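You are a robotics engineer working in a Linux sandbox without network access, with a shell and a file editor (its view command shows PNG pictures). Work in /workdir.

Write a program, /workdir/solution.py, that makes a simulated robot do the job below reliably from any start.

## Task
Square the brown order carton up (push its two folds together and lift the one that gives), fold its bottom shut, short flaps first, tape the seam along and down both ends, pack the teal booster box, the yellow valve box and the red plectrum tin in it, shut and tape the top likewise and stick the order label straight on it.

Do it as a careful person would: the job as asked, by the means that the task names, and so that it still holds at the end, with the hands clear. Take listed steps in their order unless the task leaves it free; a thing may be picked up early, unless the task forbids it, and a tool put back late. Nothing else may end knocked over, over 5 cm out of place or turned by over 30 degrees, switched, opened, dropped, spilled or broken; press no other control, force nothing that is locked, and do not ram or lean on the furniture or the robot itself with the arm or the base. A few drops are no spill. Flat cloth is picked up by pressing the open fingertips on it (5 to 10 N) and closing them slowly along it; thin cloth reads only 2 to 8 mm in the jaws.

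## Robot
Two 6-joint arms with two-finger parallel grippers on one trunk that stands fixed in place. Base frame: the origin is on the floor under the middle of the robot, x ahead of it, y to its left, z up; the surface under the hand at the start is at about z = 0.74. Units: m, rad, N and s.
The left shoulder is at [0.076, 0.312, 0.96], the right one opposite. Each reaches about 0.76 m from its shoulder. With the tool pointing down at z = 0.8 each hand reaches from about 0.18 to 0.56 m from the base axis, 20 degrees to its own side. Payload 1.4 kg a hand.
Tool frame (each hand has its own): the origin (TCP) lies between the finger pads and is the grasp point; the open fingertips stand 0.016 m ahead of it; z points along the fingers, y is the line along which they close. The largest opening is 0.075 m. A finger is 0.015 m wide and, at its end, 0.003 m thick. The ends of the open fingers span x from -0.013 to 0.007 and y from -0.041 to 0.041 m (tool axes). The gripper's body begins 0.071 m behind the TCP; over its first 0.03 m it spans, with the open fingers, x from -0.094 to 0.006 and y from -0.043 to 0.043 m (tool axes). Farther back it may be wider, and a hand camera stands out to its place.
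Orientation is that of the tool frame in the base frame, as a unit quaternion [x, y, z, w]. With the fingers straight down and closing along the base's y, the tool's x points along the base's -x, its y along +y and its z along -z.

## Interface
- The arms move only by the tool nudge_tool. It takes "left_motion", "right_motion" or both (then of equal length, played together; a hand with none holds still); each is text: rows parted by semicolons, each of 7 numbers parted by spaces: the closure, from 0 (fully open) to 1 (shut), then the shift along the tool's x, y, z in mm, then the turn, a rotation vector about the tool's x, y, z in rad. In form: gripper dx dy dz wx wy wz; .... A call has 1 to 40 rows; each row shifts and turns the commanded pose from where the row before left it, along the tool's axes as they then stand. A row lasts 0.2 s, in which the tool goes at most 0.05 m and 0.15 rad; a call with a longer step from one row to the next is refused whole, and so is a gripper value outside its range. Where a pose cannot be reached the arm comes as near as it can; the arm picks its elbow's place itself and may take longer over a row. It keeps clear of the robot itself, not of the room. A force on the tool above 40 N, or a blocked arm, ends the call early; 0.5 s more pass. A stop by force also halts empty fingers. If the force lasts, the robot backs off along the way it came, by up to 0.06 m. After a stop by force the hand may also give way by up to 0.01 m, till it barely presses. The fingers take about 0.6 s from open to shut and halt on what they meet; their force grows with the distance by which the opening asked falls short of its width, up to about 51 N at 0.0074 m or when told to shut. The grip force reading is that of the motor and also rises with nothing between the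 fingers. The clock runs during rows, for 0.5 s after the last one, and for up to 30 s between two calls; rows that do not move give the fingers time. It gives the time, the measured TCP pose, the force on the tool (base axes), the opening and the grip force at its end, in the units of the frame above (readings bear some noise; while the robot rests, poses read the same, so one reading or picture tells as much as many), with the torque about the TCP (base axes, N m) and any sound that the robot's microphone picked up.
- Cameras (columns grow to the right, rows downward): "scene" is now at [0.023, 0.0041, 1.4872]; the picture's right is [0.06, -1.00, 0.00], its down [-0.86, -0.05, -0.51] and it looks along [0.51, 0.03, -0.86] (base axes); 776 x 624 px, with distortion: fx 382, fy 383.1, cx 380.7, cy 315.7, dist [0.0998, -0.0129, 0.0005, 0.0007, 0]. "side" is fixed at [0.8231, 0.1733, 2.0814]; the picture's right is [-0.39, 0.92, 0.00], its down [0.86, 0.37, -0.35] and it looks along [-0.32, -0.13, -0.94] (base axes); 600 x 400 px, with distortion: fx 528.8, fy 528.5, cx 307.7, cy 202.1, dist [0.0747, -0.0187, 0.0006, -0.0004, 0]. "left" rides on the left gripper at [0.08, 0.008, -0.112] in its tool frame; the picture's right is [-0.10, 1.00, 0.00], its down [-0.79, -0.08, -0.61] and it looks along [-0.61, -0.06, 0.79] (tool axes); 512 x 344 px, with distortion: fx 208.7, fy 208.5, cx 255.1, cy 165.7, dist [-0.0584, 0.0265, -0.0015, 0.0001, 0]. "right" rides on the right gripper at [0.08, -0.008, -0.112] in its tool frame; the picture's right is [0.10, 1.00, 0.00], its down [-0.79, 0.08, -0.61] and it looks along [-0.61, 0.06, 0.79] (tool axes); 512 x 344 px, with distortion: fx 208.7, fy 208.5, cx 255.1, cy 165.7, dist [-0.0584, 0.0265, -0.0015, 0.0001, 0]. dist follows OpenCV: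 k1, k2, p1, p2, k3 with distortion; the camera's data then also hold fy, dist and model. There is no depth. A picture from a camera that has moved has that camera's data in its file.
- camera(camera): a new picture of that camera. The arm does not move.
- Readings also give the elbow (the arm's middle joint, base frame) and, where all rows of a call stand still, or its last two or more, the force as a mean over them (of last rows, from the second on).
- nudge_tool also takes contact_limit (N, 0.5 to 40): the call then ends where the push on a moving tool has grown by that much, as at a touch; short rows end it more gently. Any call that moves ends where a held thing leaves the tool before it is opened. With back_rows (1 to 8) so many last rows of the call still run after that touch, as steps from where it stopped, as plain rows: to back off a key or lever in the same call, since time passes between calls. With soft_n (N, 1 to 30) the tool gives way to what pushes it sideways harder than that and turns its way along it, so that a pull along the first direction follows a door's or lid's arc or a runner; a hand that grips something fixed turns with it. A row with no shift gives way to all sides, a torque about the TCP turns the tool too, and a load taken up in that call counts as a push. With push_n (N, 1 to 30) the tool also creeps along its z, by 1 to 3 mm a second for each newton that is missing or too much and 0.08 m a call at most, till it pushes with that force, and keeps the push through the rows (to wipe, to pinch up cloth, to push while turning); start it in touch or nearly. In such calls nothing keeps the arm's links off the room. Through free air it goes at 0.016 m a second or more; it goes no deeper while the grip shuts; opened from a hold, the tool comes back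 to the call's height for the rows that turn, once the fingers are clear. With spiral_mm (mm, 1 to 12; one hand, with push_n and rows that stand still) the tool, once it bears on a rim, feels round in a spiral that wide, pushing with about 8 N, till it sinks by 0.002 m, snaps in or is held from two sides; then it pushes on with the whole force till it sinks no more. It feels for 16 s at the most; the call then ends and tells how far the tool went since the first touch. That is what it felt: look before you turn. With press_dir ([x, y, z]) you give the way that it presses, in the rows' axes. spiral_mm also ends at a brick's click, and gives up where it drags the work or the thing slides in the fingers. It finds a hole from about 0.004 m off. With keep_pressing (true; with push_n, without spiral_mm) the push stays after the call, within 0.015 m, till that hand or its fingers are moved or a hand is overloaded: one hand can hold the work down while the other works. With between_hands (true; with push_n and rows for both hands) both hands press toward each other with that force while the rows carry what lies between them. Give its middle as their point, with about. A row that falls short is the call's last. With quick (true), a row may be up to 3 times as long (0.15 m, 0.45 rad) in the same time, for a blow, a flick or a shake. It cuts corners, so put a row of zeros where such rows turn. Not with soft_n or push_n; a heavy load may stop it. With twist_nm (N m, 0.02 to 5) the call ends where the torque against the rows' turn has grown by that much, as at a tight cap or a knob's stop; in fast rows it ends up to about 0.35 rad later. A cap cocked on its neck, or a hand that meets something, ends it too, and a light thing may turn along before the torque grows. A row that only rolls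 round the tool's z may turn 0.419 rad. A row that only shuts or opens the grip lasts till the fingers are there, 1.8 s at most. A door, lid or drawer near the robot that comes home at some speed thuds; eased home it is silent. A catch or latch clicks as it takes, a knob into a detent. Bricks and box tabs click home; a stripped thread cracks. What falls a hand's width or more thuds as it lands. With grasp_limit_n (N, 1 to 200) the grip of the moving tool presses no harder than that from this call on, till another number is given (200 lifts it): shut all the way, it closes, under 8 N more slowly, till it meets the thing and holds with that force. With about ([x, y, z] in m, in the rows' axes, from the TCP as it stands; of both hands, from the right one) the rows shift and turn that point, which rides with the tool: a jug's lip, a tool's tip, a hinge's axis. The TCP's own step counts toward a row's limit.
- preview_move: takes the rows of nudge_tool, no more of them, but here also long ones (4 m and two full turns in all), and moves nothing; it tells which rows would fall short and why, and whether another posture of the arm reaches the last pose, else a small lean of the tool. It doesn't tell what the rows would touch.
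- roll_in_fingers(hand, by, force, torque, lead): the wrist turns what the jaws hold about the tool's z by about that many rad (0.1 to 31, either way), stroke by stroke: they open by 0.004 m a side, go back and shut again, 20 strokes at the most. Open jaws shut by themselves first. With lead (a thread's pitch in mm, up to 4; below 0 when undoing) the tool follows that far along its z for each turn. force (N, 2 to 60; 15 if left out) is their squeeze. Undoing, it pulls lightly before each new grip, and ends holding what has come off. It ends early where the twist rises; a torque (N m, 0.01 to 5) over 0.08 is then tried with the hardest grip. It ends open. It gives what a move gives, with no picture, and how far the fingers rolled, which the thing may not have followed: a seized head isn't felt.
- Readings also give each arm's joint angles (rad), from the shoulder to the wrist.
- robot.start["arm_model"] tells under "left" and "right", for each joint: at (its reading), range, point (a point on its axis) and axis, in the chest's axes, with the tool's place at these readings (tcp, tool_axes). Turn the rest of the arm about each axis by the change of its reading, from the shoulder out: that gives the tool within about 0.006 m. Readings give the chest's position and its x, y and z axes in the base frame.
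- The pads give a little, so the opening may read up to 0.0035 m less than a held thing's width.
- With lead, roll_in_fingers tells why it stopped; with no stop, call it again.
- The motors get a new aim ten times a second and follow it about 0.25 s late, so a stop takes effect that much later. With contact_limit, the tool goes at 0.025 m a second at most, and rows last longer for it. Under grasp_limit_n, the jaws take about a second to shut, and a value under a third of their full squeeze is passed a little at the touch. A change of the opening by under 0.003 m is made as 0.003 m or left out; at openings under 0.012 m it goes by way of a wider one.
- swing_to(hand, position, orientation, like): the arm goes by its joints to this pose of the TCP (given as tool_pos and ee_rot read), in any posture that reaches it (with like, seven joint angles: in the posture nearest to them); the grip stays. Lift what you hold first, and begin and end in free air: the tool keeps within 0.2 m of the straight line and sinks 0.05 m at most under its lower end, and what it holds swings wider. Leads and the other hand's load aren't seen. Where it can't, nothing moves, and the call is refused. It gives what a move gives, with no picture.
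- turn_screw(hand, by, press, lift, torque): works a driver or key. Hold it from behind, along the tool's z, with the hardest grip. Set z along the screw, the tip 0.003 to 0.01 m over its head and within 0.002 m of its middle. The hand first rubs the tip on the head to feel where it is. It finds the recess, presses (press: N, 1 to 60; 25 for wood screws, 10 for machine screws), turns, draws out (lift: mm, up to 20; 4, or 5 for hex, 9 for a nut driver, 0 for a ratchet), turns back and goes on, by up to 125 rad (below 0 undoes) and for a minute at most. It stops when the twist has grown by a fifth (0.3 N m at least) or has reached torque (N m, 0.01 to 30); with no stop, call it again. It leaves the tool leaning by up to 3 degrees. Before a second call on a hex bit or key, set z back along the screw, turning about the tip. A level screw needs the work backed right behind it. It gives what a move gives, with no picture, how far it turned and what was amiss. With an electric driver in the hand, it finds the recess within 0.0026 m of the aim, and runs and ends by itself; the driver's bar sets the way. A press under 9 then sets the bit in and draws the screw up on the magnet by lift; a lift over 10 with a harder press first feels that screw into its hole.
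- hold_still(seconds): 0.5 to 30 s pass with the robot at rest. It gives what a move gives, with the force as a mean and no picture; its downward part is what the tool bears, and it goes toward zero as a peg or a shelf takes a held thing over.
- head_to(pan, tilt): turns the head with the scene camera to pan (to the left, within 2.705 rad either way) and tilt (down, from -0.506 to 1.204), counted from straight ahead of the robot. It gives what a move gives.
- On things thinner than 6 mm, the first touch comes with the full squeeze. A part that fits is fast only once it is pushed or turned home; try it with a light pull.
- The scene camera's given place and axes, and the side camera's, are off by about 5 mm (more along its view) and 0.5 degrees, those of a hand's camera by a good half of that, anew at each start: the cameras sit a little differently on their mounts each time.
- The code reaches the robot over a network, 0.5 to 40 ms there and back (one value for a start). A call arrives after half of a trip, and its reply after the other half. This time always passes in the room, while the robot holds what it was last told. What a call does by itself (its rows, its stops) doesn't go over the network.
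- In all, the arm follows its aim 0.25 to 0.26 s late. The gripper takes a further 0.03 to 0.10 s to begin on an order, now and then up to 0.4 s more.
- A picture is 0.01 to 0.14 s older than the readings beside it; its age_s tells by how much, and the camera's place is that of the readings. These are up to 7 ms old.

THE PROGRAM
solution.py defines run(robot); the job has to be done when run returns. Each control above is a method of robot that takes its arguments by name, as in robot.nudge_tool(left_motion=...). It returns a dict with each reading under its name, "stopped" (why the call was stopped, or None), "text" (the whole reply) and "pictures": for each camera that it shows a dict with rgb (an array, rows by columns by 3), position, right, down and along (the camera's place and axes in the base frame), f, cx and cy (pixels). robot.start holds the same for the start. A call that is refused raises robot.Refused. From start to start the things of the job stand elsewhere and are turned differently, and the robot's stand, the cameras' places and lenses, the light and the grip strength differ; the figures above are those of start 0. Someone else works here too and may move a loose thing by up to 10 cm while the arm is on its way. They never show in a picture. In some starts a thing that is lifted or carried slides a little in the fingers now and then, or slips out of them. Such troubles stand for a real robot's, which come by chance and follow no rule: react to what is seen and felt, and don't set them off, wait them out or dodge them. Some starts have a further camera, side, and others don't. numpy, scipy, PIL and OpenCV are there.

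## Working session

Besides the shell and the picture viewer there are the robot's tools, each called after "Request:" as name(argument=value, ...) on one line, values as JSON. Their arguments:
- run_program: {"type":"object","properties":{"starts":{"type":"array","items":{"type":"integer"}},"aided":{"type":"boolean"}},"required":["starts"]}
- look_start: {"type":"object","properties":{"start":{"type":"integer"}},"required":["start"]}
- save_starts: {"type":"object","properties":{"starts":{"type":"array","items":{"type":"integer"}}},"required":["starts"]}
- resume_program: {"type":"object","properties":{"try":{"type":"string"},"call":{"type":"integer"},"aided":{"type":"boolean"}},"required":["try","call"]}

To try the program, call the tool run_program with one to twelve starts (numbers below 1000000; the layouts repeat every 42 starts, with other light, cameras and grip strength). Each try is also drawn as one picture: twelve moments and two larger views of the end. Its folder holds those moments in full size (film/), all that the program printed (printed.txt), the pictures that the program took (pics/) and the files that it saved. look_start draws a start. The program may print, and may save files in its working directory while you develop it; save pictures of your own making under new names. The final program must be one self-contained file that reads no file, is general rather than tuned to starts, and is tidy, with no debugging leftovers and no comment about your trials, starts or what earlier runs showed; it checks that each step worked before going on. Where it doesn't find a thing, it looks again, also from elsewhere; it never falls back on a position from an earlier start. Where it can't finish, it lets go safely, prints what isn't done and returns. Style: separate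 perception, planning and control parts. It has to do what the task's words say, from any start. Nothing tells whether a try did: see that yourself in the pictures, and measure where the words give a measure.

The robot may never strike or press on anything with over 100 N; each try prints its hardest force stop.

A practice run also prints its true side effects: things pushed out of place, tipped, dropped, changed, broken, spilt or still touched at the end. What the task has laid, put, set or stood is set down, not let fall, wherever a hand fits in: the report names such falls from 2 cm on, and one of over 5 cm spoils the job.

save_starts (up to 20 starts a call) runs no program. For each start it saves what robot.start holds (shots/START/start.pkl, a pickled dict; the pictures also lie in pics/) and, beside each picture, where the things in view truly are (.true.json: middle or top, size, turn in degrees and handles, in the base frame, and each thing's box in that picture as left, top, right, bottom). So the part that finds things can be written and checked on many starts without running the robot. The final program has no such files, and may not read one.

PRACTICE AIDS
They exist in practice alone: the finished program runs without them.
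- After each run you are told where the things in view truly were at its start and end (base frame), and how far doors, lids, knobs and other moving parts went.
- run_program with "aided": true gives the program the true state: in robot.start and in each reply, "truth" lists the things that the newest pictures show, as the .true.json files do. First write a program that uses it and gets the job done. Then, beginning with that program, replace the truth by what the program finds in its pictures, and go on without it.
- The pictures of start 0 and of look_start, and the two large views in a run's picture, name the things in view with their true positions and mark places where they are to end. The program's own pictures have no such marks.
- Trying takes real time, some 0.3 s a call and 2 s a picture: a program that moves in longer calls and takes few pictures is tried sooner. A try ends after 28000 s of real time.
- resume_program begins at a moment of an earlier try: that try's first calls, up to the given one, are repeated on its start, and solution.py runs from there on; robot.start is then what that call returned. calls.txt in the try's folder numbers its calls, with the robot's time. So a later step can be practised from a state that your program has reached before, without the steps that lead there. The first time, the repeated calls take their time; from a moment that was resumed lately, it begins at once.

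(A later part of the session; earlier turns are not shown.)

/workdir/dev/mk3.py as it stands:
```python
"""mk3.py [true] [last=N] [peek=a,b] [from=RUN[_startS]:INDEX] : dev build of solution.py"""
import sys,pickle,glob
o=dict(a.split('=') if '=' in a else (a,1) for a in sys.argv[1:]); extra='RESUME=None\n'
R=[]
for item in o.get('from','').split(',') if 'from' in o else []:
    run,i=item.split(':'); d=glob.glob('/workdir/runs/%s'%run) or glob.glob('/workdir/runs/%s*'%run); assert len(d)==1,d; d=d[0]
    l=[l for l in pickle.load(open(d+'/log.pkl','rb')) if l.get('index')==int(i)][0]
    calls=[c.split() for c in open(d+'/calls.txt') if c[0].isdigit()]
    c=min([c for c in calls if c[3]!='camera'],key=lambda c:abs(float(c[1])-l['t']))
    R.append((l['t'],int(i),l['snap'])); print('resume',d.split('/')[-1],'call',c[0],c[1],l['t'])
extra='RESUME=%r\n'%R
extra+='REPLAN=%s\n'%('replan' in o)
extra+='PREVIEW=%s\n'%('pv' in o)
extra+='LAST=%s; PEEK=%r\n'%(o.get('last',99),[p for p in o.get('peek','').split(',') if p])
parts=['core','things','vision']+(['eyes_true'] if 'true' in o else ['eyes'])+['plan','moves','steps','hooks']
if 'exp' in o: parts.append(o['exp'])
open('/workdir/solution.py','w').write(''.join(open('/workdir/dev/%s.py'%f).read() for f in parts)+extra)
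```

View /workdir/tmp/a.png

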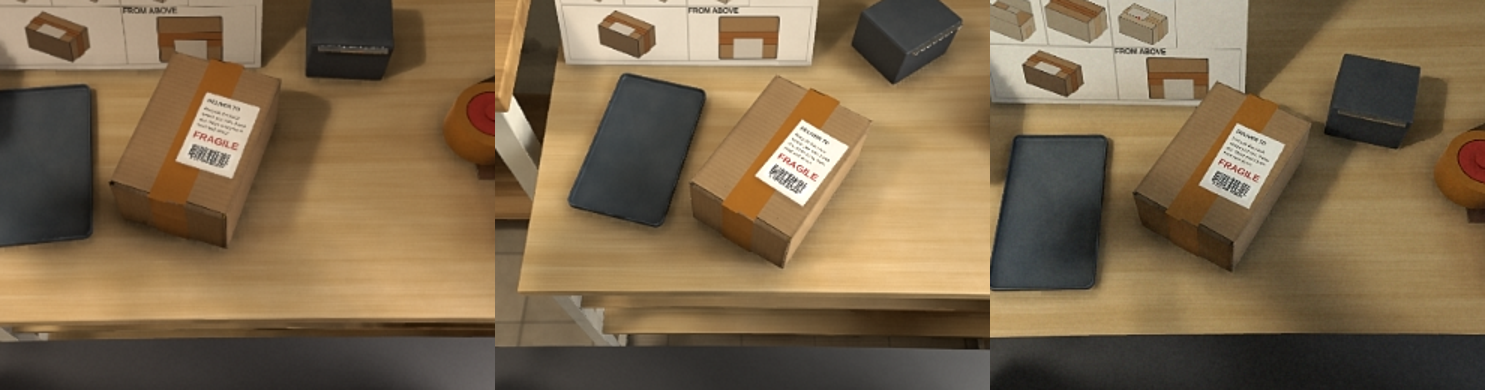

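```bash
cd /workdir; python3 dev/mk3.py peek=short,turn,pack,label && python3 dev/lint.py
```

```text
undefined experiment in run
unknown attrs set()
unused ['PREVIEW'] []
```

Request:
run_program(starts=[1,2,3,5,7,8,10,17,20,28,31,41], aided=true)

```text
start 1: the program ran to its end; ended at 1200 s after 929 calls; force stops 0; side effects: none; picture: runs/083_start1/film.png
truly, at the start (base frame, m): brown order carton middle [0.419, -0.077, 0.742], turned -69.0 degrees; teal booster box middle [0.578, 0.142, 0.765], turned 70.0 degrees; brown order carton inside top [0.377, -0.093, 0.818], turned -69.0 degrees; yellow valve box middle [0.5, 0.171, 0.764], turned 70.0 degrees; red plectrum tin middle [0.423, 0.2, 0.755], turned 70.0 degrees; order label middle [0.694, -0.252, 0.815], turned -67.0 degrees; brown order carton back bottom flap middle [0.39, -0.249, 0.751], turned to 0.0 degrees (shut 90.0, open 0.0); brown order carton front bottom flap middle [0.336, -0.109, 0.742], turned to 0.0 degrees (shut 90.0, open 0.0); brown order carton left bottom flap middle [0.327, -0.075, 0.748], turned to 0.0 degrees (shut 90.0, open 0.0); brown order carton right bottom flap middle [0.407, -0.28, 0.744], turned to -0.0 degrees (shut 90.0, open 0.0); brown order carton back wall middle [0.473, -0.217, 0.751], turned to 178.0 degrees (shut 90.0, open 0.0); brown order carton left wall middle [0.406, -0.044, 0.748], turned to 2.0 degrees (shut 90.0, open 0.0); brown order carton right wall middle [0.486, -0.25, 0.744], turned to 2.0 degrees (shut 90.0, open 0.0); kitchen scale tare button middle [0.544, 0.495, 0.899], slid to -0.0 (shut 0.0, open 0.002); brown order carton back top flap middle [0.556, -0.184, 0.751], turned to 0.0 degrees (shut 90.0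, open 0.0); brown order carton front top flap middle [0.502, -0.045, 0.742], turned to 0.0 degrees (shut 90.0, open 0.0)
truly, at the end (base frame, m): brown order carton middle [0.385, -0.109, 0.792], turned 145.0 degrees; teal booster box middle [0.421, -0.002, 0.768], turned 146.0 degrees; brown order carton inside top [0.429, -0.046, 0.748], turned 145.0 degrees; yellow valve box middle [0.362, -0.054, 0.767], turned 150.0 degrees; red plectrum tin middle [0.453, -0.101, 0.758], turned -34.0 degrees; order label middle [0.412, -0.067, 0.845], turned -124.0 degrees; kitchen scale tare button middle [0.544, 0.495, 0.899], slid to -0.0 (shut 0.0, open 0.002); cress seedling middle [0.25, -0.77, 0.913], turned 80.0 degrees; red tape gun middle [0.494, -0.42, 0.769], turned -1.0 degrees; brown order carton front top flap middle [0.407, -0.077, 0.843], turned to 90.1 degrees (shut 90.0, open 0.0); kitchen scale middle [0.63, 0.55, 0.889], turned -90.0 degrees
truly, parts that move: brown order carton back bottom flap turns from 90 (shut) to 0 (open) degrees: 0 at the start, -20.4 to 90.4 on the way, 90 at the end; brown order carton front bottom flap turns from 90 (shut) to 0 (open) degrees: 0 at the start, -0.6 to 90.4 on the way, 90 at the end; brown order carton left bottom flap turns from 90 (shut) to 0 (open) degrees: 0 at the start, 0 to 154.7 on the way, 89.7 at the end; brown order carton right bottom flap turns from 90 (shut) to 0 (open) degrees: -0 at the start, -0 to 156.7 on the way, 89.7 at the end; brown order carton back wall turns from 90 (shut) to 0 (open) degrees: 178 at the start, 45 to 178 on the way, 91.7 at the end; brown order carton left wall turns from 90 (shut) to 0 (open) degrees: 2 at the start, 2 to 135 on the way, 88.3 at the end; brown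 order carton right wall turns from 90 (shut) to 0 (open) degrees: 2 at the start, 2 to 135 on the way, 88.3 at the end; kitchen scale tare button slides from 0 (shut) to 2 (open) mm: -0 at the start, -0 to -0 on the way, -0 at the end
1:    RETRY 152.7 the fingertip slipped over the fold
14 END 1198.9 real 2163

start 2: the program ran to its end; ended at 1265 s after 1027 calls; force stops 1, the hardest at 40 N; side effects: none; picture: runs/083_start2/film.png
truly, at the start (base frame, m): brown order carton middle [0.429, 0.063, 0.742], turned -86.0 degrees; teal booster box middle [0.451, 0.294, 0.765], turned 81.0 degrees; brown order carton inside top [0.384, 0.06, 0.818], turned -86.0 degrees; yellow valve box middle [0.369, 0.307, 0.764], turned 81.0 degrees; red plectrum tin middle [0.288, 0.32, 0.755], turned 81.0 degrees; order label middle [0.622, -0.152, 0.815], turned -88.0 degrees; order tray middle [0.37, 0.307, 0.746], turned 81.0 degrees; brown order carton back bottom flap middle [0.35, -0.092, 0.751], turned to 0.0 degrees (shut 90.0, open 0.0); brown order carton front bottom flap middle [0.34, 0.057, 0.742], turned to 0.0 degrees (shut 90.0, open 0.0); brown order carton back wall middle [0.439, -0.086, 0.751], turned to 178.0 degrees (shut 90.0, open 0.0); brown order carton left bottom flap middle [0.342, 0.093, 0.748], turned to 0.0 degrees (shut 90.0, open 0.0); brown order carton left wall middle [0.427, 0.098, 0.748], turned to 2.0 degrees (shut 90.0, open 0.0); brown order carton left top flap middle [0.511, 0.104, 0.748], turned to 0.0 degrees (shut 90.0, open 0.0); brown order carton back top flap middle [0.528, -0.08, 0.751], turned to 0.0 degrees (shut 90.0, open 0.0); brown order carton front top flap middle [0.518, 0.069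, 0.742], turned to 0.0 degrees (shut 90.0, open 0.0); red tape gun middle [0.446, -0.3, 0.769], turned 0.0 degrees
truly, at the end (base frame, m): brown order carton middle [0.413, -0.015, 0.792], turned 160.0 degrees; teal booster box middle [0.421, 0.098, 0.768], turned 159.0 degrees; brown order carton inside top [0.44, 0.057, 0.748], turned 160.0 degrees; yellow valve box middle [0.378, 0.032, 0.767], turned 161.0 degrees; red plectrum tin middle [0.482, 0.005, 0.758], turned -18.0 degrees; order label middle [0.426, 0.03, 0.846], turned -110.0 degrees; cress seedling middle [0.2, -0.62, 0.913], turned 80.0 degrees; order tray middle [0.373, 0.309, 0.746], turned 81.0 degrees; heated propagator warmth selector middle [0.4, -0.721, 0.894], turned to 0.0 degrees (shut 0.0, open 150.0); kitchen scale tare button middle [0.494, 0.645, 0.899], slid to -0.0 (shut 0.0, open 0.002); moisture meter middle [-0.131, -0.618, 0.873], turned 170.0 degrees; red tape gun middle [0.444, -0.302, 0.769], turned -1.0 degrees; heated propagator lamp switch middle [0.48, -0.714, 0.885], turned to -0.0 degrees (shut 0.0, open 48.0); brown order carton right top flap middle [0.369, 0.084, 0.839], turned to 89.9 degrees (shut 90.0, open 0.0); brown order carton right wall middle [0.333, 0.097, 0.792], turned to 88.3 degrees (shut 90.0, open 0.0); heated propagator middle [0.32, -0.86, 1.069], turned 180.0 degrees
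truly, parts that move: brown order carton back bottom flap turns from 90 (shut) to 0 (open) degrees: 0 at the start, -15.3 to 90.4 on the way, 90 at the end; brown order carton front bottom flap turns from 90 (shut) to 0 (open) degrees: 0 at the start, -0.7 to 90.5 on the way, 90 at the end; brown order carton back wall turns from 90 (shut) to 0 (open) degrees: 178 at the start, 45 to 178 on the way, 91.7 at the end; brown order carton left bottom flap turns from 90 (shut) to 0 (open) degrees: 0 at the start, 0 to 161.1 on the way, 89.7 at the end; brown order carton left wall turns from 90 (shut) to 0 (open) degrees: 2 at the start, 2 to 135 on the way, 88.3 at the end; brown order carton left top flap turns from 90 (shut) to 0 (open) degrees: 0 at the start, 0 to 155.8 on the way, 93.4 at the end; brown order carton back top flap turns from 90 (shut) to 0 (open) degrees: 0 at the start, -0.7 to 90.4 on the way, 90.1 at the end; brown order carton front top flap turns from 90 (shut) to 0 (open) degrees: 0 at the start, -1.7 to 90.4 on the way, 90.2 at the end
1:    RETRY 172.2 the fingertip slipped over the fold
1:    RETRY 218.7 the fingertip slipped over the fold
1:    RETRY 265.4 the fingertip slipped over the fold
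14 END 1263.2 real 2276

start 3: the program ran to its end; ended at 1063 s after 881 calls; force stops 0; side effects: none; picture: runs/083_start3/film.png
truly, at the start (base frame, m): brown order carton middle [0.385, 0.058, 0.742], turned -97.0 degrees; teal booster box middle [0.318, 0.26, 0.765], turned -21.0 degrees; brown order carton inside top [0.34, 0.063, 0.818], turned -97.0 degrees; yellow valve box middle [0.348, 0.337, 0.764], turned -21.0 degrees; red plectrum tin middle [0.378, 0.413, 0.755], turned -21.0 degrees; order label middle [0.618, -0.114, 0.815], turned -111.0 degrees; brown order carton back bottom flap middle [0.279, -0.081, 0.751], turned to 0.0 degrees (shut 90.0, open 0.0); brown order carton back wall middle [0.367, -0.091, 0.751], turned to 178.0 degrees (shut 90.0, open 0.0); brown order carton front bottom flap middle [0.296, 0.068, 0.742], turned to 0.0 degrees (shut 90.0, open 0.0); brown order carton left bottom flap middle [0.304, 0.102, 0.748], turned to 0.0 degrees (shut 90.0, open 0.0); brown order carton left wall middle [0.389, 0.093, 0.748], turned to 2.0 degrees (shut 90.0, open 0.0); order tray middle [0.348, 0.336, 0.746], turned -21.0 degrees; brown order carton back top flap middle [0.456, -0.101, 0.751], turned to 0.0 degrees (shut 90.0, open 0.0); brown order carton front top flap middle [0.473, 0.048, 0.742], turned to 0.0 degrees (shut 90.0, open 0.0); brown order carton left top flap middle [0.473, 0.083, 0.748], turned to 0.0 degrees (shut 90.0, open 0.0); red tape gun middle [0.446, -0.3, 0.769], turned 0.0 degrees
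truly, at the end (base frame, m): brown order carton middle [0.399, 0.029, 0.792], turned -173.0 degrees; teal booster box middle [0.357, 0.136, 0.767], turned 6.0 degrees; brown order carton inside top [0.389, 0.105, 0.748], turned -173.0 degrees; yellow valve box middle [0.346, 0.052, 0.767], turned 10.0 degrees; red plectrum tin middle [0.446, 0.081, 0.758], turned 9.0 degrees; order label middle [0.39, 0.077, 0.846], turned -79.0 degrees; cress seedling middle [0.2, -0.62, 0.913], turned 80.0 degrees; order tray middle [0.348, 0.336, 0.746], turned -21.0 degrees; heated propagator warmth selector middle [0.4, -0.721, 0.894], turned to 0.0 degrees (shut 0.0, open 150.0); kitchen scale tare button middle [0.494, 0.645, 0.899], slid to -0.0 (shut 0.0, open 0.002); red tape gun middle [0.444, -0.301, 0.769], turned 0.0 degrees; brown order carton back wall middle [0.375, 0.181, 0.792], turned to 91.7 degrees (shut 90.0, open 0.0); brown order carton back top flap middle [0.38, 0.143, 0.843], turned to 90.1 degrees (shut 90.0, open 0.0); heated propagator lamp switch middle [0.48, -0.714, 0.885], turned to -0.0 degrees (shut 0.0, open 48.0); brown order carton right top flap middle [0.314, 0.097, 0.839], turned to 89.9 degrees (shut 90.0, open 0.0); brown order carton right wall middle [0.276, 0.091, 0.792], turned to 88.3 degrees (shut 90.0, open 0.0)
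truly, parts that move: brown order carton back bottom flap turns from 90 (shut) to 0 (open) degrees: 0 at the start, -15.3 to 90.6 on the way, 90 at the end; brown order carton back wall turns from 90 (shut) to 0 (open) degrees: 178 at the start, 45 to 178 on the way, 91.7 at the end; brown order carton front bottom flap turns from 90 (shut) to 0 (open) degrees: 0 at the start, -1.1 to 90.4 on the way, 90 at the end; brown order carton left bottom flap turns from 90 (shut) to 0 (open) degrees: 0 at the start, 0 to 155.4 on the way, 89.7 at the end; brown order carton left wall turns from 90 (shut) to 0 (open) degrees: 2 at the start, 2 to 135 on the way, 88.3 at the end; brown order carton back top flap turns from 90 (shut) to 0 (open) degrees: 0 at the start, -4 to 90.3 on the way, 90.1 at the end; brown order carton front top flap turns from 90 (shut) to 0 (open) degrees: 0 at the start, -2.5 to 90.3 on the way, 90.2 at the end; brown order carton left top flap turns from 90 (shut) to 0 (open) degrees: 0 at the start, 0 to 151.1 on the way, 90.4 at the end
14 END 1061.7 real 1982

start 5: the program ran to its end; ended at 1079 s after 870 calls; force stops 0; side effects: none; picture: runs/083_start5/film.png
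truly, at the start (base frame, m): brown order carton middle [0.485, 0.036, 0.742], turned -120.0 degrees; teal booster box middle [0.56, 0.342, 0.765], turned 95.0 degrees; brown order carton inside top [0.446, 0.058, 0.818], turned -120.0 degrees; yellow valve box middle [0.477, 0.335, 0.764], turned 95.0 degrees; red plectrum tin middle [0.395, 0.328, 0.755], turned 95.0 degrees; order label middle [0.651, -0.176, 0.815], turned -87.0 degrees; brown order carton back bottom flap middle [0.333, -0.049, 0.751], turned to 0.0 degrees (shut 90.0, open 0.0); brown order carton back wall middle [0.41, -0.094, 0.751], turned to 178.0 degrees (shut 90.0, open 0.0); brown order carton back top flap middle [0.487, -0.138, 0.751], turned to 0.0 degrees (shut 90.0, open 0.0); brown order carton front bottom flap middle [0.408, 0.081, 0.742], turned to 0.0 degrees (shut 90.0, open 0.0); kitchen scale tare button middle [0.544, 0.595, 0.899], slid to -0.0 (shut 0.0, open 0.002); brown order carton left bottom flap middle [0.429, 0.109, 0.748], turned to 0.0 degrees (shut 90.0, open 0.0); brown order carton left wall middle [0.502, 0.067, 0.748], turned to 2.0 degrees (shut 90.0, open 0.0); brown order carton front top flap middle [0.562, -0.008, 0.742], turned to 0.0 degrees (shut 90.0, open 0.0); brown order carton left top flap middle [0.576, 0.024, 0.748], turned to 0.0 degrees (shut 90.0, open 0.0); kitchen scale middle [0.63, 0.65, 0.889], turned -90.0 degrees
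truly, at the end (base frame, m): brown order carton middle [0.42, -0.035, 0.792], turned 159.0 degrees; teal booster box middle [0.437, 0.078, 0.767], turned 163.0 degrees; brown order carton inside top [0.447, 0.036, 0.748], turned 159.0 degrees; yellow valve box middle [0.391, 0.006, 0.767], turned 166.0 degrees; red plectrum tin middle [0.488, -0.014, 0.758], turned -21.0 degrees; order label middle [0.435, 0.013, 0.846], turned -110.0 degrees; cress seedling middle [0.25, -0.67, 0.913], turned 80.0 degrees; kitchen scale tare button middle [0.544, 0.595, 0.899], slid to -0.0 (shut 0.0, open 0.002); order tray middle [0.478, 0.335, 0.746], turned 95.0 degrees; red tape gun middle [0.503, -0.325, 0.769], turned -2.0 degrees; heated propagator warmth selector middle [0.45, -0.771, 0.894], turned to 0.0 degrees (shut 0.0, open 150.0); brown order carton right top flap middle [0.376, 0.064, 0.839], turned to 89.9 degrees (shut 90.0, open 0.0); brown order carton right wall middle [0.34, 0.077, 0.792], turned to 88.3 degrees (shut 90.0, open 0.0)
truly, parts that move: brown order carton back bottom flap turns from 90 (shut) to 0 (open) degrees: 0 at the start, -13.4 to 90.4 on the way, 90 at the end; brown order carton back wall turns from 90 (shut) to 0 (open) degrees: 178 at the start, 45 to 178 on the way, 91.7 at the end; brown order carton back top flap turns from 90 (shut) to 0 (open) degrees: 0 at the start, -1.4 to 90.3 on the way, 90.1 at the end; brown order carton front bottom flap turns from 90 (shut) to 0 (open) degrees: 0 at the start, -0.7 to 90.4 on the way, 90 at the end; kitchen scale tare button slides from 0 (shut) to 2 (open) mm: -0 at the start, -0 to -0 on the way, -0 at the end; brown order carton left bottom flap turns from 90 (shut) to 0 (open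) degrees: 0 at the start, 0 to 158.1 on the way, 89.7 at the end; brown order carton left wall turns from 90 (shut) to 0 (open) degrees: 2 at the start, 2 to 135 on the way, 88.3 at the end; brown order carton front top flap turns from 90 (shut) to 0 (open) degrees: 0 at the start, -1.3 to 90.4 on the way, 90.2 at the end
14 END 1077.2 real 1973

start 7: the program ran to its end; ended at 1146 s after 927 calls; force stops 2, the hardest at 40 N; side effects: none; picture: runs/083_start7/film.png
truly, at the start (base frame, m): brown order carton middle [0.36, 0.031, 0.742], turned -100.0 degrees; teal booster box middle [0.353, 0.25, 0.765], turned -90.0 degrees; brown order carton inside top [0.316, 0.038, 0.818], turned -100.0 degrees; yellow valve box middle [0.436, 0.25, 0.764], turned -90.0 degrees; red plectrum tin middle [0.518, 0.25, 0.755], turned -90.0 degrees; order label middle [0.625, -0.191, 0.815], turned -72.0 degrees; brown order carton back bottom flap middle [0.248, -0.102, 0.751], turned to 0.0 degrees (shut 90.0, open 0.0); brown order carton back wall middle [0.335, -0.117, 0.751], turned to 178.0 degrees (shut 90.0, open 0.0); brown order carton front bottom flap middle [0.273, 0.046, 0.742], turned to 0.0 degrees (shut 90.0, open 0.0); brown order carton left bottom flap middle [0.282, 0.079, 0.748], turned to 0.0 degrees (shut 90.0, open 0.0); brown order carton left wall middle [0.366, 0.065, 0.748], turned to 2.0 degrees (shut 90.0, open 0.0); brown order carton back top flap middle [0.423, -0.132, 0.751], turned to 0.0 degrees (shut 90.0, open 0.0); brown order carton front top flap middle [0.448, 0.016, 0.742], turned to 0.0 degrees (shut 90.0, open 0.0); order tray middle [0.435, 0.25, 0.746], turned -90.0 degrees; brown order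 carton left top flap middle [0.45, 0.051, 0.748], turned to 0.0 degrees (shut 90.0, open 0.0); kitchen scale tare button middle [0.494, 0.545, 0.899], slid to -0.0 (shut 0.0, open 0.002)
truly, at the end (base frame, m): brown order carton middle [0.392, -0.073, 0.792], turned 148.0 degrees; teal booster box middle [0.43, 0.037, 0.767], turned -29.0 degrees; brown order carton inside top [0.432, -0.007, 0.748], turned 148.0 degrees; yellow valve box middle [0.368, -0.024, 0.767], turned -28.0 degrees; red plectrum tin middle [0.463, -0.067, 0.758], turned 149.0 degrees; order label middle [0.416, -0.031, 0.846], turned -121.0 degrees; cress seedling middle [0.2, -0.72, 0.913], turned 80.0 degrees; kitchen scale tare button middle [0.494, 0.545, 0.899], slid to -0.0 (shut 0.0, open 0.002); red tape gun middle [0.453, -0.369, 0.769], turned -2.0 degrees; order tray middle [0.435, 0.25, 0.746], turned -90.0 degrees; kitchen scale middle [0.58, 0.6, 0.889], turned -90.0 degrees; heated propagator warmth selector middle [0.4, -0.821, 0.894], turned to 0.0 degrees (shut 0.0, open 150.0)
truly, parts that move: brown order carton back bottom flap turns from 90 (shut) to 0 (open) degrees: 0 at the start, -14.7 to 90.4 on the way, 90 at the end; brown order carton back wall turns from 90 (shut) to 0 (open) degrees: 178 at the start, 45 to 178 on the way, 91.7 at the end; brown order carton front bottom flap turns from 90 (shut) to 0 (open) degrees: 0 at the start, -1.2 to 90.3 on the way, 90 at the end; brown order carton left bottom flap turns from 90 (shut) to 0 (open) degrees: 0 at the start, 0 to 147.6 on the way, 89.7 at the end; brown order carton left wall turns from 90 (shut) to 0 (open) degrees: 2 at the start, 2 to 135 on the way, 88.3 at the end; brown order carton back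 top flap turns from 90 (shut) to 0 (open) degrees: 0 at the start, -1.1 to 90.3 on the way, 90.1 at the end; brown order carton front top flap turns from 90 (shut) to 0 (open) degrees: 0 at the start, -1.5 to 90.3 on the way, 90.2 at the end; brown order carton left top flap turns from 90 (shut) to 0 (open) degrees: 0 at the start, 0 to 148.9 on the way, 89.9 at the end
14    RETRY 1067.0 stopped in row 2 (right hand): the force on the tool passed its limit at 40 N (the readings are from after the stop); the commanded pose is now the measured one
14 END 1144.0 real 2065

start 8: the program ran to its end; ended at 1311 s after 1134 calls; force stops 1, the hardest at 40 N; side effects: none; picture: runs/083_start8/film.png
truly, at the start (base frame, m): brown order carton middle [0.465, 0.09, 0.742], turned -90.0 degrees; teal booster box middle [0.403, 0.35, 0.765], turned -90.0 degrees; brown order carton inside top [0.42, 0.09, 0.818], turned -90.0 degrees; yellow valve box middle [0.486, 0.35, 0.764], turned -90.0 degrees; red plectrum tin middle [0.568, 0.35, 0.755], turned -90.0 degrees; order label middle [0.669, -0.15, 0.815], turned -90.0 degrees; brown order carton back bottom flap middle [0.376, -0.06, 0.751], turned to 0.0 degrees (shut 90.0, open 0.0); brown order carton front bottom flap middle [0.376, 0.09, 0.742], turned to 0.0 degrees (shut 90.0, open 0.0); brown order carton left bottom flap middle [0.38, 0.125, 0.748], turned to 0.0 degrees (shut 90.0, open 0.0); brown order carton back wall middle [0.465, -0.06, 0.751], turned to 178.0 degrees (shut 90.0, open 0.0); order tray middle [0.485, 0.35, 0.746], turned -90.0 degrees; brown order carton left wall middle [0.465, 0.125, 0.748], turned to 2.0 degrees (shut 90.0, open 0.0); brown order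 carton back top flap middle [0.554, -0.06, 0.751], turned to 0.0 degrees (shut 90.0, open 0.0); brown order carton left top flap middle [0.55, 0.125, 0.748], turned to 0.0 degrees (shut 90.0, open 0.0); brown order carton front top flap middle [0.554, 0.09, 0.742], turned to 0.0 degrees (shut 90.0, open 0.0); red tape gun middle [0.496, -0.3, 0.769], turned 0.0 degrees
truly, at the end (base frame, m): brown order carton middle [0.394, -0.079, 0.792], turned 146.0 degrees; teal booster box middle [0.436, 0.031, 0.767], turned -35.0 degrees; brown order carton inside top [0.437, -0.016, 0.748], turned 146.0 degrees; yellow valve box middle [0.374, -0.026, 0.767], turned -29.0 degrees; red plectrum tin middle [0.464, -0.075, 0.758], turned 147.0 degrees; order label middle [0.669, -0.15, 0.815], turned -90.0 degrees; cress seedling middle [0.25, -0.62, 0.913], turned 80.0 degrees; moisture meter middle [-0.081, -0.618, 0.873], turned 170.0 degrees; heated propagator warmth selector middle [0.45, -0.721, 0.894], turned to 0.0 degrees (shut 0.0, open 150.0); order tray middle [0.485, 0.35, 0.746], turned -90.0 degrees; kitchen scale tare button middle [0.544, 0.645, 0.899], slid to -0.0 (shut 0.0, open 0.002); red tape gun middle [0.516, -0.35, 0.769], turned 54.0 degrees; heated propagator lamp switch middle [0.53, -0.714, 0.885], turned to -0.0 degrees (shut 0.0, open 48.0)
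truly, parts that move: brown order carton back bottom flap turns from 90 (shut) to 0 (open) degrees: 0 at the start, -13.4 to 90.4 on the way, 90 at the end; brown order carton front bottom flap turns from 90 (shut) to 0 (open) degrees: 0 at the start, -0.8 to 90.4 on the way, 90 at the end; brown order carton left bottom flap turns from 90 (shut) to 0 (open) degrees: 0 at the start, 0 to 152.2 on the way, 89.7 at the end; brown order carton back wall turns from 90 (shut) to 0 (open) degrees: 178 at the start, 45 to 178 on the way, 92.5 at the end; brown order carton left wall turns from 90 (shut) to 0 (open) degrees: 2 at the start, 2 to 135 on the way, 87.5 at the end; brown order carton back top flap turns from 90 (shut) to 0 (open) degrees: 0 at the start, -2.5 to 90.3 on the way, 90.3 at the end; brown order carton left top flap turns from 90 (shut) to 0 (open) degrees: 0 at the start, 0 to 155.9 on the way, 93.9 at the end; brown order carton front top flap turns from 90 (shut) to 0 (open) degrees: 0 at the start, -1.3 to 90.4 on the way, 90.3 at the end
5:    RETRY 454.6 the tape gun is stuck
5:    > gun FAILED the tape gun is not to be seen []
5:    RETRY 484.5 the tape gun is not to be seen
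12    RETRY 986.0 the hand missed the tape gun
12    RETRY 1114.0 the tape tore
12    RETRY 1237.5 the tape tore
12    RETRY 1256.8 the hand missed the tape gun
12    RETRY 1279.1 the hand missed the tape gun
12    RETRY 1300.8 the hand missed the tape gun
12 FAILED 12:taping the top the hand missed the tape gun

start 10: the program ran to its end; ended at 843 s after 619 calls; force stops 0; side effects: mo carton front top is still touched; picture: runs/083_start10/film.png
truly, at the start (base frame, m): brown order carton middle [0.471, -0.12, 0.742], turned -85.0 degrees; teal booster box middle [0.568, 0.137, 0.765], turned 92.0 degrees; brown order carton inside top [0.427, -0.124, 0.818], turned -85.0 degrees; yellow valve box middle [0.485, 0.134, 0.764], turned 92.0 degrees; red plectrum tin middle [0.403, 0.131, 0.755], turned 92.0 degrees; order label middle [0.732, -0.306, 0.815], turned -68.0 degrees; brown order carton back bottom flap middle [0.396, -0.277, 0.751], turned to 0.0 degrees (shut 90.0, open 0.0); brown order carton front bottom flap middle [0.383, -0.128, 0.742], turned to 0.0 degrees (shut 90.0, open 0.0); brown order carton left bottom flap middle [0.384, -0.093, 0.748], turned to 0.0 degrees (shut 90.0, open 0.0); brown order carton back wall middle [0.485, -0.269, 0.751], turned to 178.0 degrees (shut 90.0, open 0.0); brown order carton left wall middle [0.468, -0.085, 0.748], turned to 2.0 degrees (shut 90.0, open 0.0); kitchen scale tare button middle [0.594, 0.445, 0.899], slid to -0.0 (shut 0.0, open 0.002); brown order carton back top flap middle [0.573, -0.262, 0.751], turned to 0.0 degrees (shut 90.0, open 0.0); brown order carton front top flap middle [0.56, -0.112, 0.742], turned to 0.0 degrees (shut 90.0, open 0.0); brown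 order carton left top flap middle [0.553, -0.078, 0.748], turned to 0.0 degrees (shut 90.0, open 0.0); red tape gun middle [0.558, -0.48, 0.769], turned -1.0 degrees
truly, at the end (base frame, m): brown order carton middle [0.284, -0.412, 0.788], turned 176.0 degrees; teal booster box middle [0.568, 0.137, 0.765], turned 92.0 degrees; brown order carton inside top [0.299, -0.335, 0.745], turned 176.0 degrees; yellow valve box middle [0.485, 0.134, 0.764], turned 92.0 degrees; red plectrum tin middle [0.403, 0.131, 0.755], turned 92.0 degrees; order label middle [0.732, -0.306, 0.815], turned -68.0 degrees; brown order carton front top flap middle [0.265, -0.41, 0.875], turned to 1.0 degrees (shut 90.0, open 0.0); brown order carton left top flap middle [0.377, -0.341, 0.895], turned to -0.1 degrees (shut 90.0, open 0.0); brown order carton right top flap middle [0.171, -0.328, 0.847], turned to 18.5 degrees (shut 90.0, open 0.0); brown order carton back top flap middle [0.269, -0.258, 0.874], turned to 0.3 degrees (shut 90.0, open 0.0); brown order carton left wall middle [0.395, -0.342, 0.812], turned to 87.5 degrees (shut 90.0, open 0.0); brown order carton right wall middle [0.177, -0.328, 0.764], turned to 87.5 degrees (shut 90.0, open 0.0); brown order carton front bottom flap middle [0.298, -0.374, 0.739], turned to 89.9 degrees (shut 90.0, open 0.0); brown order carton back wall middle [0.288, -0.258, 0.788], turned to 92.5 degrees (shut 90.0, open 0.0); brown order carton left bottom flap middle [0.368, -0.341, 0.758], turned to 90.5 degrees (shut 90.0, open 0.0); brown order carton right bottom flap middle [0.224, -0.329, 0.727], turned to 91.3 degrees (shut 90.0, open 0.0)
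truly, parts that move: brown order carton back bottom flap turns from 90 (shut) to 0 (open) degrees: 0 at the start, -15.4 to 90.5 on the way, 89.6 at the end; brown order carton front bottom flap turns from 90 (shut) to 0 (open) degrees: 0 at the start, -1.8 to 90.4 on the way, 89.9 at the end; brown order carton left bottom flap turns from 90 (shut) to 0 (open) degrees: 0 at the start, 0 to 157.9 on the way, 90.5 at the end; brown order carton back wall turns from 90 (shut) to 0 (open) degrees: 178 at the start, 45 to 178 on the way, 92.5 at the end; brown order carton left wall turns from 90 (shut) to 0 (open) degrees: 2 at the start, 2 to 135 on the way, 87.5 at the end; kitchen scale tare button slides from 0 (shut) to 2 (open) mm: -0 at the start, -0 to -0 on the way, -0 at the end; brown order carton back top flap turns from 90 (shut) to 0 (open) degrees: 0 at the start, -0.1 to 2.9 on the way, 0.3 at the end; brown order carton front top flap turns from 90 (shut) to 0 (open) degrees: 0 at the start, -2 to 6.6 on the way, 1 at the end
1:    RETRY 151.4 the flat carton does not open
7:    RETRY 668.4 the carton was moved
7:    RETRY 695.8 the carton was moved
7:    RETRY 725.8 the hand missed the flap
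7:    RETRY 761.5 the hand missed the flap
7:    RETRY 800.5 stopped in row 7 (left hand): the arm was blocked (forearm on something outside); the commanded pose is now the measured one
7:    > carton FAILED the carton is not to be seen []
7:    RETRY 810.4 the carton is not to be seen
7: FAILED 7:packing the teal booster box the carton is not to be seen

start 17: the program ran to its end; ended at 1146 s after 952 calls; force stops 0; side effects: none; picture: runs/083_start17/film.png
truly, at the start (base frame, m): brown order carton middle [0.381, 0.087, 0.742], turned -98.0 degrees; teal booster box middle [0.244, 0.318, 0.765], turned -94.0 degrees; brown order carton inside top [0.337, 0.093, 0.818], turned -98.0 degrees; yellow valve box middle [0.327, 0.313, 0.764], turned -94.0 degrees; red plectrum tin middle [0.409, 0.308, 0.755], turned -94.0 degrees; order label middle [0.598, -0.185, 0.815], turned -65.0 degrees; brown order carton back bottom flap middle [0.272, -0.049, 0.751], turned to 0.0 degrees (shut 90.0, open 0.0); order tray middle [0.326, 0.313, 0.746], turned -94.0 degrees; brown order carton back wall middle [0.36, -0.061, 0.751], turned to 178.0 degrees (shut 90.0, open 0.0); brown order carton left bottom flap middle [0.301, 0.133, 0.748], turned to 0.0 degrees (shut 90.0, open 0.0); brown order carton front bottom flap middle [0.293, 0.099, 0.742], turned to 0.0 degrees (shut 90.0, open 0.0); brown order carton left wall middle [0.386, 0.122, 0.748], turned to 2.0 degrees (shut 90.0, open 0.0); brown order carton back top flap middle [0.448, -0.074, 0.751], turned to 0.0 degrees (shut 90.0, open 0.0); brown order carton front top flap middle [0.469, 0.075, 0.742], turned to 0.0 degrees (shut 90.0, open 0.0); brown order carton left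 top flap middle [0.47, 0.11, 0.748], turned to 0.0 degrees (shut 90.0, open 0.0); kitchen scale tare button middle [0.444, 0.595, 0.899], slid to -0.0 (shut 0.0, open 0.002)
truly, at the end (base frame, m): brown order carton middle [0.442, -0.047, 0.793], turned 166.0 degrees; teal booster box middle [0.489, 0.066, 0.767], turned -12.0 degrees; brown order carton inside top [0.46, 0.027, 0.748], turned 166.0 degrees; yellow valve box middle [0.403, -0.007, 0.767], turned -16.0 degrees; red plectrum tin middle [0.506, -0.019, 0.758], turned 163.0 degrees; order label middle [0.598, -0.185, 0.815], turned -65.0 degrees; cress seedling middle [0.15, -0.67, 0.913], turned 80.0 degrees; kitchen scale tare button middle [0.444, 0.595, 0.899], slid to -0.0 (shut 0.0, open 0.002); order tray middle [0.326, 0.313, 0.746], turned -94.0 degrees; red tape gun middle [0.407, -0.369, 0.769], turned 39.0 degrees; heated propagator warmth selector middle [0.35, -0.771, 0.894], turned to 0.0 degrees (shut 0.0, open 150.0); kitchen scale middle [0.53, 0.65, 0.889], turned -90.0 degrees; heated propagator lamp switch middle [0.43, -0.764, 0.885], turned to -0.0 degrees (shut 0.0, open 48.0); brown order carton back top flap middle [0.481, 0.101, 0.881], turned to 0.2 degrees (shut 90.0, open 0.0)
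truly, parts that move: brown order carton back bottom flap turns from 90 (shut) to 0 (open) degrees: 0 at the start, -15.2 to 90.5 on the way, 89.9 at the end; brown order carton back wall turns from 90 (shut) to 0 (open) degrees: 178 at the start, 45 to 178 on the way, 89 at the end; brown order carton left bottom flap turns from 90 (shut) to 0 (open) degrees: 0 at the start, 0 to 154.2 on the way, 89.7 at the end; brown order carton front bottom flap turns from 90 (shut) to 0 (open) degrees: 0 at the start, -0.7 to 90.4 on the way, 89.9 at the end; brown order carton left wall turns from 90 (shut) to 0 (open) degrees: 2 at the start, 2 to 135 on the way, 91 at the end; brown order carton back top flap turns from 90 (shut) to 0 (open) degrees: 0 at the start, -0.3 to 6.8 on the way, 0.2 at the end; brown order carton front top flap turns from 90 (shut) to 0 (open) degrees: 0 at the start, -1.4 to 18.5 on the way, 7.3 at the end; brown order carton left top flap turns from 90 (shut) to 0 (open) degrees: 0 at the start, -8.1 to 129.2 on the way, 77.3 at the end
7:    RETRY 608.9 the hand missed the flap
11    RETRY 936.9 a long flap is stuck
11    RETRY 969.2 a long flap is stuck
11    RETRY 1027.6 a long flap is stuck
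11    RETRY 1045.6 the carton was moved
11    RETRY 1104.2 a long flap is stuck
11    RETRY 1136.5 a long flap is stuck
11 FAILED 11:folding the long flaps of the top a long flap is stuck

start 20: the program ran to its end; ended at 1146 s after 933 calls; force stops 0; side effects: none; picture: runs/083_start20/film.png
truly, at the start (base frame, m): brown order carton middle [0.361, 0.001, 0.742], turned -89.0 degrees; teal booster box middle [0.365, 0.31, 0.765], turned -96.0 degrees; brown order carton inside top [0.316, 0.0, 0.818], turned -89.0 degrees; yellow valve box middle [0.448, 0.302, 0.764], turned -96.0 degrees; red plectrum tin middle [0.53, 0.294, 0.755], turned -96.0 degrees; order label middle [0.636, -0.255, 0.815], turned -94.0 degrees; brown order carton back wall middle [0.364, -0.149, 0.751], turned to 178.0 degrees (shut 90.0, open 0.0); brown order carton back bottom flap middle [0.275, -0.15, 0.751], turned to 0.0 degrees (shut 90.0, open 0.0); brown order carton front bottom flap middle [0.272, -0.001, 0.742], turned to 0.0 degrees (shut 90.0, open 0.0); brown order carton left wall middle [0.36, 0.036, 0.748], turned to 2.0 degrees (shut 90.0, open 0.0); brown order carton left bottom flap middle [0.275, 0.035, 0.748], turned to 0.0 degrees (shut 90.0, open 0.0); brown order carton back top flap middle [0.453, -0.147, 0.751], turned to 0.0 degrees (shut 90.0, open 0.0); brown order carton front top flap middle [0.449, 0.003, 0.742], turned to 0.0 degrees (shut 90.0, open 0.0); brown order carton left top flap middle [0.445, 0.038, 0.748], turned to 0.0 degrees (shut 90.0, open 0.0); kitchen scale tare button middle [0.494, 0.545, 0.899], slid to -0.0 (shut 0.0, open 0.002); kitchen scale middle [0.58, 0.6, 0.889], turned -90.0 degrees
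truly, at the end (base frame, m): brown order carton middle [0.392, -0.091, 0.792], turned 149.0 degrees; teal booster box middle [0.43, 0.022, 0.767], turned -26.0 degrees; brown order carton inside top [0.432, -0.025, 0.748], turned 149.0 degrees; yellow valve box middle [0.37, -0.041, 0.767], turned -26.0 degrees; red plectrum tin middle [0.461, -0.081, 0.758], turned 148.0 degrees; order label middle [0.419, -0.051, 0.846], turned -121.0 degrees; cress seedling middle [0.2, -0.72, 0.913], turned 80.0 degrees; kitchen scale tare button middle [0.494, 0.545, 0.899], slid to -0.0 (shut 0.0, open 0.002); red tape gun middle [0.445, -0.401, 0.769], turned -1.0 degrees; order tray middle [0.448, 0.302, 0.746], turned -96.0 degrees; kitchen scale middle [0.58, 0.6, 0.889], turned -90.0 degrees; heated propagator warmth selector middle [0.4, -0.821, 0.894], turned to 0.0 degrees (shut 0.0, open 150.0)
truly, parts that move: brown order carton back wall turns from 90 (shut) to 0 (open) degrees: 178 at the start, 45 to 178 on the way, 91.7 at the end; brown order carton back bottom flap turns from 90 (shut) to 0 (open) degrees: 0 at the start, -14.9 to 90.4 on the way, 90 at the end; brown order carton front bottom flap turns from 90 (shut) to 0 (open) degrees: 0 at the start, -0.8 to 90.5 on the way, 90 at the end; brown order carton left wall turns from 90 (shut) to 0 (open) degrees: 2 at the start, 2 to 135 on the way, 88.3 at the end; brown order carton left bottom flap turns from 90 (shut) to 0 (open) degrees: 0 at the start, 0 to 157.9 on the way, 89.7 at the end; brown order carton back top flap turns from 90 (shut) to 0 (open) degrees: 0 at the start, -0.8 to 90.3 on the way, 90.1 at the end; brown order carton front top flap turns from 90 (shut) to 0 (open) degrees: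 0 at the start, -1.5 to 90.4 on the way, 90.2 at the end; brown order carton left top flap turns from 90 (shut) to 0 (open) degrees: 0 at the start, 0 to 153.5 on the way, 91.9 at the end
11    RETRY 844.8 a long flap is stuck
14 END 1144.7 real 2081

start 28: the program ran to its end; ended at 1088 s after 894 calls; force stops 0; side effects: none; picture: runs/083_start28/film.png
truly, at the start (base frame, m): brown order carton middle [0.447, 0.033, 0.742], turned -93.0 degrees; teal booster box middle [0.412, 0.205, 0.765], turned 0.0 degrees; brown order carton inside top [0.403, 0.036, 0.818], turned -93.0 degrees; yellow valve box middle [0.412, 0.288, 0.764], turned 0.0 degrees; red plectrum tin middle [0.412, 0.37, 0.755], turned 0.0 degrees; order label middle [0.631, -0.19, 0.815], turned -79.0 degrees; order tray middle [0.412, 0.287, 0.746], turned 0.0 degrees; brown order carton left bottom flap middle [0.365, 0.074, 0.748], turned to 0.0 degrees (shut 90.0, open 0.0); brown order carton back bottom flap middle [0.35, -0.111, 0.751], turned to 0.0 degrees (shut 90.0, open 0.0); brown order carton front bottom flap middle [0.359, 0.039, 0.742], turned to 0.0 degrees (shut 90.0, open 0.0); brown order carton left wall middle [0.449, 0.068, 0.748], turned to 2.0 degrees (shut 90.0, open 0.0); brown order carton back wall middle [0.438, -0.116, 0.751], turned to 178.0 degrees (shut 90.0, open 0.0); brown order carton left top flap middle [0.534, 0.063, 0.748], turned to 0.0 degrees (shut 90.0, open 0.0); brown order carton back top flap middle [0.527, -0.122, 0.751], turned to 0.0 degrees (shut 90.0, open 0.0); brown order carton front top flap middle [0.536, 0.028, 0.742], turned to 0.0 degrees (shut 90.0, open 0.0); kitchen scale tare button middle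 [0.494, 0.595, 0.899], slid to -0.0 (shut 0.0, open 0.002)
truly, at the end (base frame, m): brown order carton middle [0.395, -0.06, 0.792], turned 148.0 degrees; teal booster box middle [0.432, 0.051, 0.767], turned -30.0 degrees; brown order carton inside top [0.435, 0.005, 0.748], turned 148.0 degrees; yellow valve box middle [0.376, -0.012, 0.767], turned -27.0 degrees; red plectrum tin middle [0.466, -0.053, 0.758], turned -31.0 degrees; order label middle [0.424, -0.015, 0.845], turned -117.0 degrees; cress seedling middle [0.2, -0.67, 0.913], turned 80.0 degrees; kitchen scale tare button middle [0.494, 0.595, 0.899], slid to -0.0 (shut 0.0, open 0.002); red tape gun middle [0.455, -0.352, 0.769], turned 0.0 degrees; order tray middle [0.412, 0.287, 0.746], turned 0.0 degrees; heated propagator warmth selector middle [0.4, -0.771, 0.894], turned to 0.0 degrees (shut 0.0, open 150.0); heated propagator lamp switch middle [0.48, -0.764, 0.885], turned to -0.0 degrees (shut 0.0, open 48.0); kitchen scale middle [0.58, 0.65, 0.889], turned -90.0 degrees
truly, parts that move: brown order carton left bottom flap turns from 90 (shut) to 0 (open) degrees: 0 at the start, 0 to 158.7 on the way, 89.7 at the end; brown order carton back bottom flap turns from 90 (shut) to 0 (open) degrees: 0 at the start, -12.9 to 90.6 on the way, 90 at the end; brown order carton front bottom flap turns from 90 (shut) to 0 (open) degrees: 0 at the start, -0.6 to 90.5 on the way, 90 at the end; brown order carton left wall turns from 90 (shut) to 0 (open) degrees: 2 at the start, 2 to 135 on the way, 88.3 at the end; brown order carton back wall turns from 90 (shut) to 0 (open) degrees: 178 at the start, 45 to 178 on the way, 91.7 at the end; brown order carton left top flap turns from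 90 (shut) to 0 (open) degrees: 0 at the start, 0 to 153.2 on the way, 91.7 at the end; brown order carton back top flap turns from 90 (shut) to 0 (open) degrees: 0 at the start, -0.8 to 90.3 on the way, 90.1 at the end; brown order carton front top flap turns from 90 (shut) to 0 (open) degrees: 0 at the start, -3 to 90.4 on the way, 90.3 at the end
1:    RETRY 137.7 the fingertip slipped over the fold
14 END 1087.1 real 2011

start 31: the program ran to its end; ended at 1435 s after 1190 calls; force stops 0; side effects: none; picture: runs/083_start31/film.png
truly, at the start (base frame, m): brown order carton middle [0.515, 0.04, 0.742], turned -90.0 degrees; teal booster box middle [0.416, 0.326, 0.765], turned -92.0 degrees; brown order carton inside top [0.47, 0.04, 0.818], turned -90.0 degrees; yellow valve box middle [0.499, 0.324, 0.764], turned -92.0 degrees; red plectrum tin middle [0.581, 0.322, 0.755], turned -92.0 degrees; order label middle [0.719, -0.2, 0.815], turned -90.0 degrees; brown order carton back bottom flap middle [0.426, -0.11, 0.751], turned to 0.0 degrees (shut 90.0, open 0.0); brown order carton right bottom flap middle [0.43, -0.145, 0.744], turned to -0.0 degrees (shut 90.0, open 0.0); brown order carton front bottom flap middle [0.426, 0.04, 0.742], turned to 0.0 degrees (shut 90.0, open 0.0); brown order carton left bottom flap middle [0.43, 0.075, 0.748], turned to 0.0 degrees (shut 90.0, open 0.0); brown order carton back wall middle [0.515, -0.11, 0.751], turned to 178.0 degrees (shut 90.0, open 0.0); brown order carton right wall middle [0.515, -0.145, 0.744], turned to 2.0 degrees (shut 90.0, open 0.0); brown order carton left wall middle [0.515, 0.075, 0.748], turned to 2.0 degrees (shut 90.0, open 0.0); brown order carton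 back top flap middle [0.604, -0.11, 0.751], turned to 0.0 degrees (shut 90.0, open 0.0); brown order carton right top flap middle [0.6, -0.145, 0.744], turned to -0.0 degrees (shut 90.0, open 0.0); brown order carton front top flap middle [0.604, 0.04, 0.742], turned to 0.0 degrees (shut 90.0, open 0.0)
truly, at the end (base frame, m): brown order carton middle [0.414, -0.082, 0.792], turned 146.0 degrees; teal booster box middle [0.453, 0.027, 0.767], turned -35.0 degrees; brown order carton inside top [0.456, -0.018, 0.748], turned 146.0 degrees; yellow valve box middle [0.399, -0.036, 0.767], turned -33.0 degrees; red plectrum tin middle [0.487, -0.072, 0.758], turned 150.0 degrees; order label middle [0.719, -0.2, 0.815], turned -90.0 degrees; red tape gun middle [0.564, -0.379, 0.769], turned 75.0 degrees; cress seedling middle [0.3, -0.67, 0.913], turned 80.0 degrees; label feeder middle [0.745, -0.2, 0.777], turned -90.0 degrees; order tray middle [0.498, 0.324, 0.746], turned -92.0 degrees; kitchen scale tare button middle [0.594, 0.595, 0.899], slid to -0.0 (shut 0.0, open 0.002); brown order carton left wall middle [0.548, -0.079, 0.792], turned to 88.2 degrees (shut 90.0, open 0.0); brown order carton left top flap middle [0.515, -0.059, 0.838], turned to 92.0 degrees (shut 90.0, open 0.0); brown order carton front top flap middle [0.435, -0.05, 0.843], turned to 90.3 degrees (shut 90.0, open 0.0)
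truly, parts that move: brown order carton back bottom flap turns from 90 (shut) to 0 (open) degrees: 0 at the start, -12.3 to 90.4 on the way, 90 at the end; brown order carton right bottom flap turns from 90 (shut) to 0 (open) degrees: -0 at the start, -0 to 156 on the way, 89.7 at the end; brown order carton front bottom flap turns from 90 (shut) to 0 (open) degrees: 0 at the start, -1.7 to 90.5 on the way, 90 at the end; brown order carton left bottom flap turns from 90 (shut) to 0 (open) degrees: 0 at the start, 0 to 158.2 on the way, 89.7 at the end; brown order carton back wall turns from 90 (shut) to 0 (open) degrees: 178 at the start, 45 to 178 on the way, 91.8 at the end; brown order carton right wall turns from 90 (shut) to 0 (open) degrees: 2 at the start, 2 to 135 on the way, 88.2 at the end; brown order carton left wall turns from 90 (shut) to 0 (open) degrees: 2 at the start, 2 to 135 on the way, 88.2 at the end; brown order carton back top flap turns from 90 (shut) to 0 (open) degrees: 0 at the start, -1.1 to 90.3 on the way, 90.3 at the end
5:    RETRY 484.7 the tape gun is stuck
5:    RETRY 598.2 the tape gun is stuck
11    RETRY 1104.8 a long flap is stuck
13    RETRY 1287.6 the hand missed the tape gun
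13    RETRY 1309.4 the hand missed the tape gun
13    RETRY 1343.9 the hand missed the tape gun
13    RETRY 1372.0 the hand missed the tape gun
13    RETRY 1399.2 the hand missed the tape gun
13    RETRY 1426.9 the hand missed the tape gun
13 FAILED 13:putting the tape gun back the hand missed the tape gun

start 41: the program ran to its end; ended at 529 s after 380 calls; force stops 2, the hardest at 40 N; side effects: none; picture: runs/083_start41/film.png
truly, at the start (base frame, m): brown order carton middle [0.53, 0.091, 0.742], turned -96.0 degrees; teal booster box middle [0.47, 0.311, 0.765], turned -60.0 degrees; brown order carton inside top [0.485, 0.095, 0.818], turned -96.0 degrees; yellow valve box middle [0.542, 0.351, 0.764], turned -60.0 degrees; red plectrum tin middle [0.613, 0.392, 0.755], turned -60.0 degrees; order label middle [0.762, -0.123, 0.815], turned -105.0 degrees; brown order carton back bottom flap middle [0.425, -0.049, 0.751], turned to 0.0 degrees (shut 90.0, open 0.0); brown order carton right bottom flap middle [0.425, -0.084, 0.744], turned to -0.0 degrees (shut 90.0, open 0.0); brown order carton left bottom flap middle [0.449, 0.135, 0.748], turned to 0.0 degrees (shut 90.0, open 0.0); brown order carton front bottom flap middle [0.442, 0.1, 0.742], turned to 0.0 degrees (shut 90.0, open 0.0); brown order carton back wall middle [0.514, -0.058, 0.751], turned to 178.0 degrees (shut 90.0, open 0.0); order tray middle [0.541, 0.351, 0.746], turned -61.0 degrees; brown order carton left wall middle [0.534, 0.126, 0.748], turned to 2.0 degrees (shut 90.0, open 0.0); brown order carton back top flap middle [0.602, -0.068, 0.751], turned to 0.0 degrees (shut 90.0, open 0.0); brown order carton left top flap middle [0.618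, 0.116, 0.748], turned to 0.0 degrees (shut 90.0, open 0.0); brown order carton front top flap middle [0.618, 0.081, 0.742], turned to 0.0 degrees (shut 90.0, open 0.0)
truly, at the end (base frame, m): brown order carton middle [0.421, -0.097, 0.866], turned -38.0 degrees; teal booster box middle [0.47, 0.311, 0.765], turned -60.0 degrees; yellow valve box middle [0.542, 0.351, 0.764], turned -60.0 degrees; red plectrum tin middle [0.613, 0.392, 0.755], turned -60.0 degrees; order label middle [0.762, -0.123, 0.815], turned -105.0 degrees; cress seedling middle [0.35, -0.62, 0.913], turned 80.0 degrees; moisture meter middle [0.019, -0.618, 0.873], turned 170.0 degrees; order tray middle [0.541, 0.351, 0.746], turned -61.0 degrees; brown order carton front bottom flap middle [0.44, -0.073, 0.94], turned to 52.9 degrees (shut 90.0, open 0.0); heated propagator warmth selector middle [0.55, -0.721, 0.894], turned to 0.0 degrees (shut 0.0, open 150.0); red tape gun middle [0.572, -0.352, 0.769], turned 57.0 degrees
truly, parts that move: brown order carton back bottom flap turns from 90 (shut) to 0 (open) degrees: 0 at the start, -14.1 to 90.5 on the way, 53.2 at the end; brown order carton right bottom flap turns from 90 (shut) to 0 (open) degrees: -0 at the start, -0 to 157.2 on the way, 94.2 at the end; brown order carton left bottom flap turns from 90 (shut) to 0 (open) degrees: 0 at the start, 0 to 162.3 on the way, 97 at the end; brown order carton front bottom flap turns from 90 (shut) to 0 (open) degrees: 0 at the start, -1.7 to 90.5 on the way, 52.9 at the end; brown order carton back wall turns from 90 (shut) to 0 (open) degrees: 178 at the start, 45 to 178 on the way, 92.6 at the end; brown order carton left wall turns from 90 (shut) to 0 (open) degrees: 2 at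 the start, 2 to 135 on the way, 87.4 at the end; brown order carton back top flap turns from 90 (shut) to 0 (open) degrees: 0 at the start, -0.2 to 1.7 on the way, 0.7 at the end; brown order carton left top flap turns from 90 (shut) to 0 (open) degrees: 0 at the start, 0 to 1.7 on the way, 1 at the end
5:    RETRY 412.8 stopped in row 7 (right hand): the held thing left the tool; the commanded pose is now the measured one
5:    RETRY 434.5 the hand missed the tape gun
5:    RETRY 455.7 stopped in row 4 (right hand): the force on the tool passed its limit at 40 N (the readings are from after the stop); the commanded pose is now the measured one
5:    RETRY 477.6 the hand missed the tape gun
5:    RETRY 497.3 stopped in row 4 (right hand): the force on the tool passed its limit at 40 N (the readings are from after the stop); the commanded pose is now the measured one
5:    RETRY 519.0 the hand missed the tape gun
5: FAILED 5:taping the bottom the hand missed the tape gun
```

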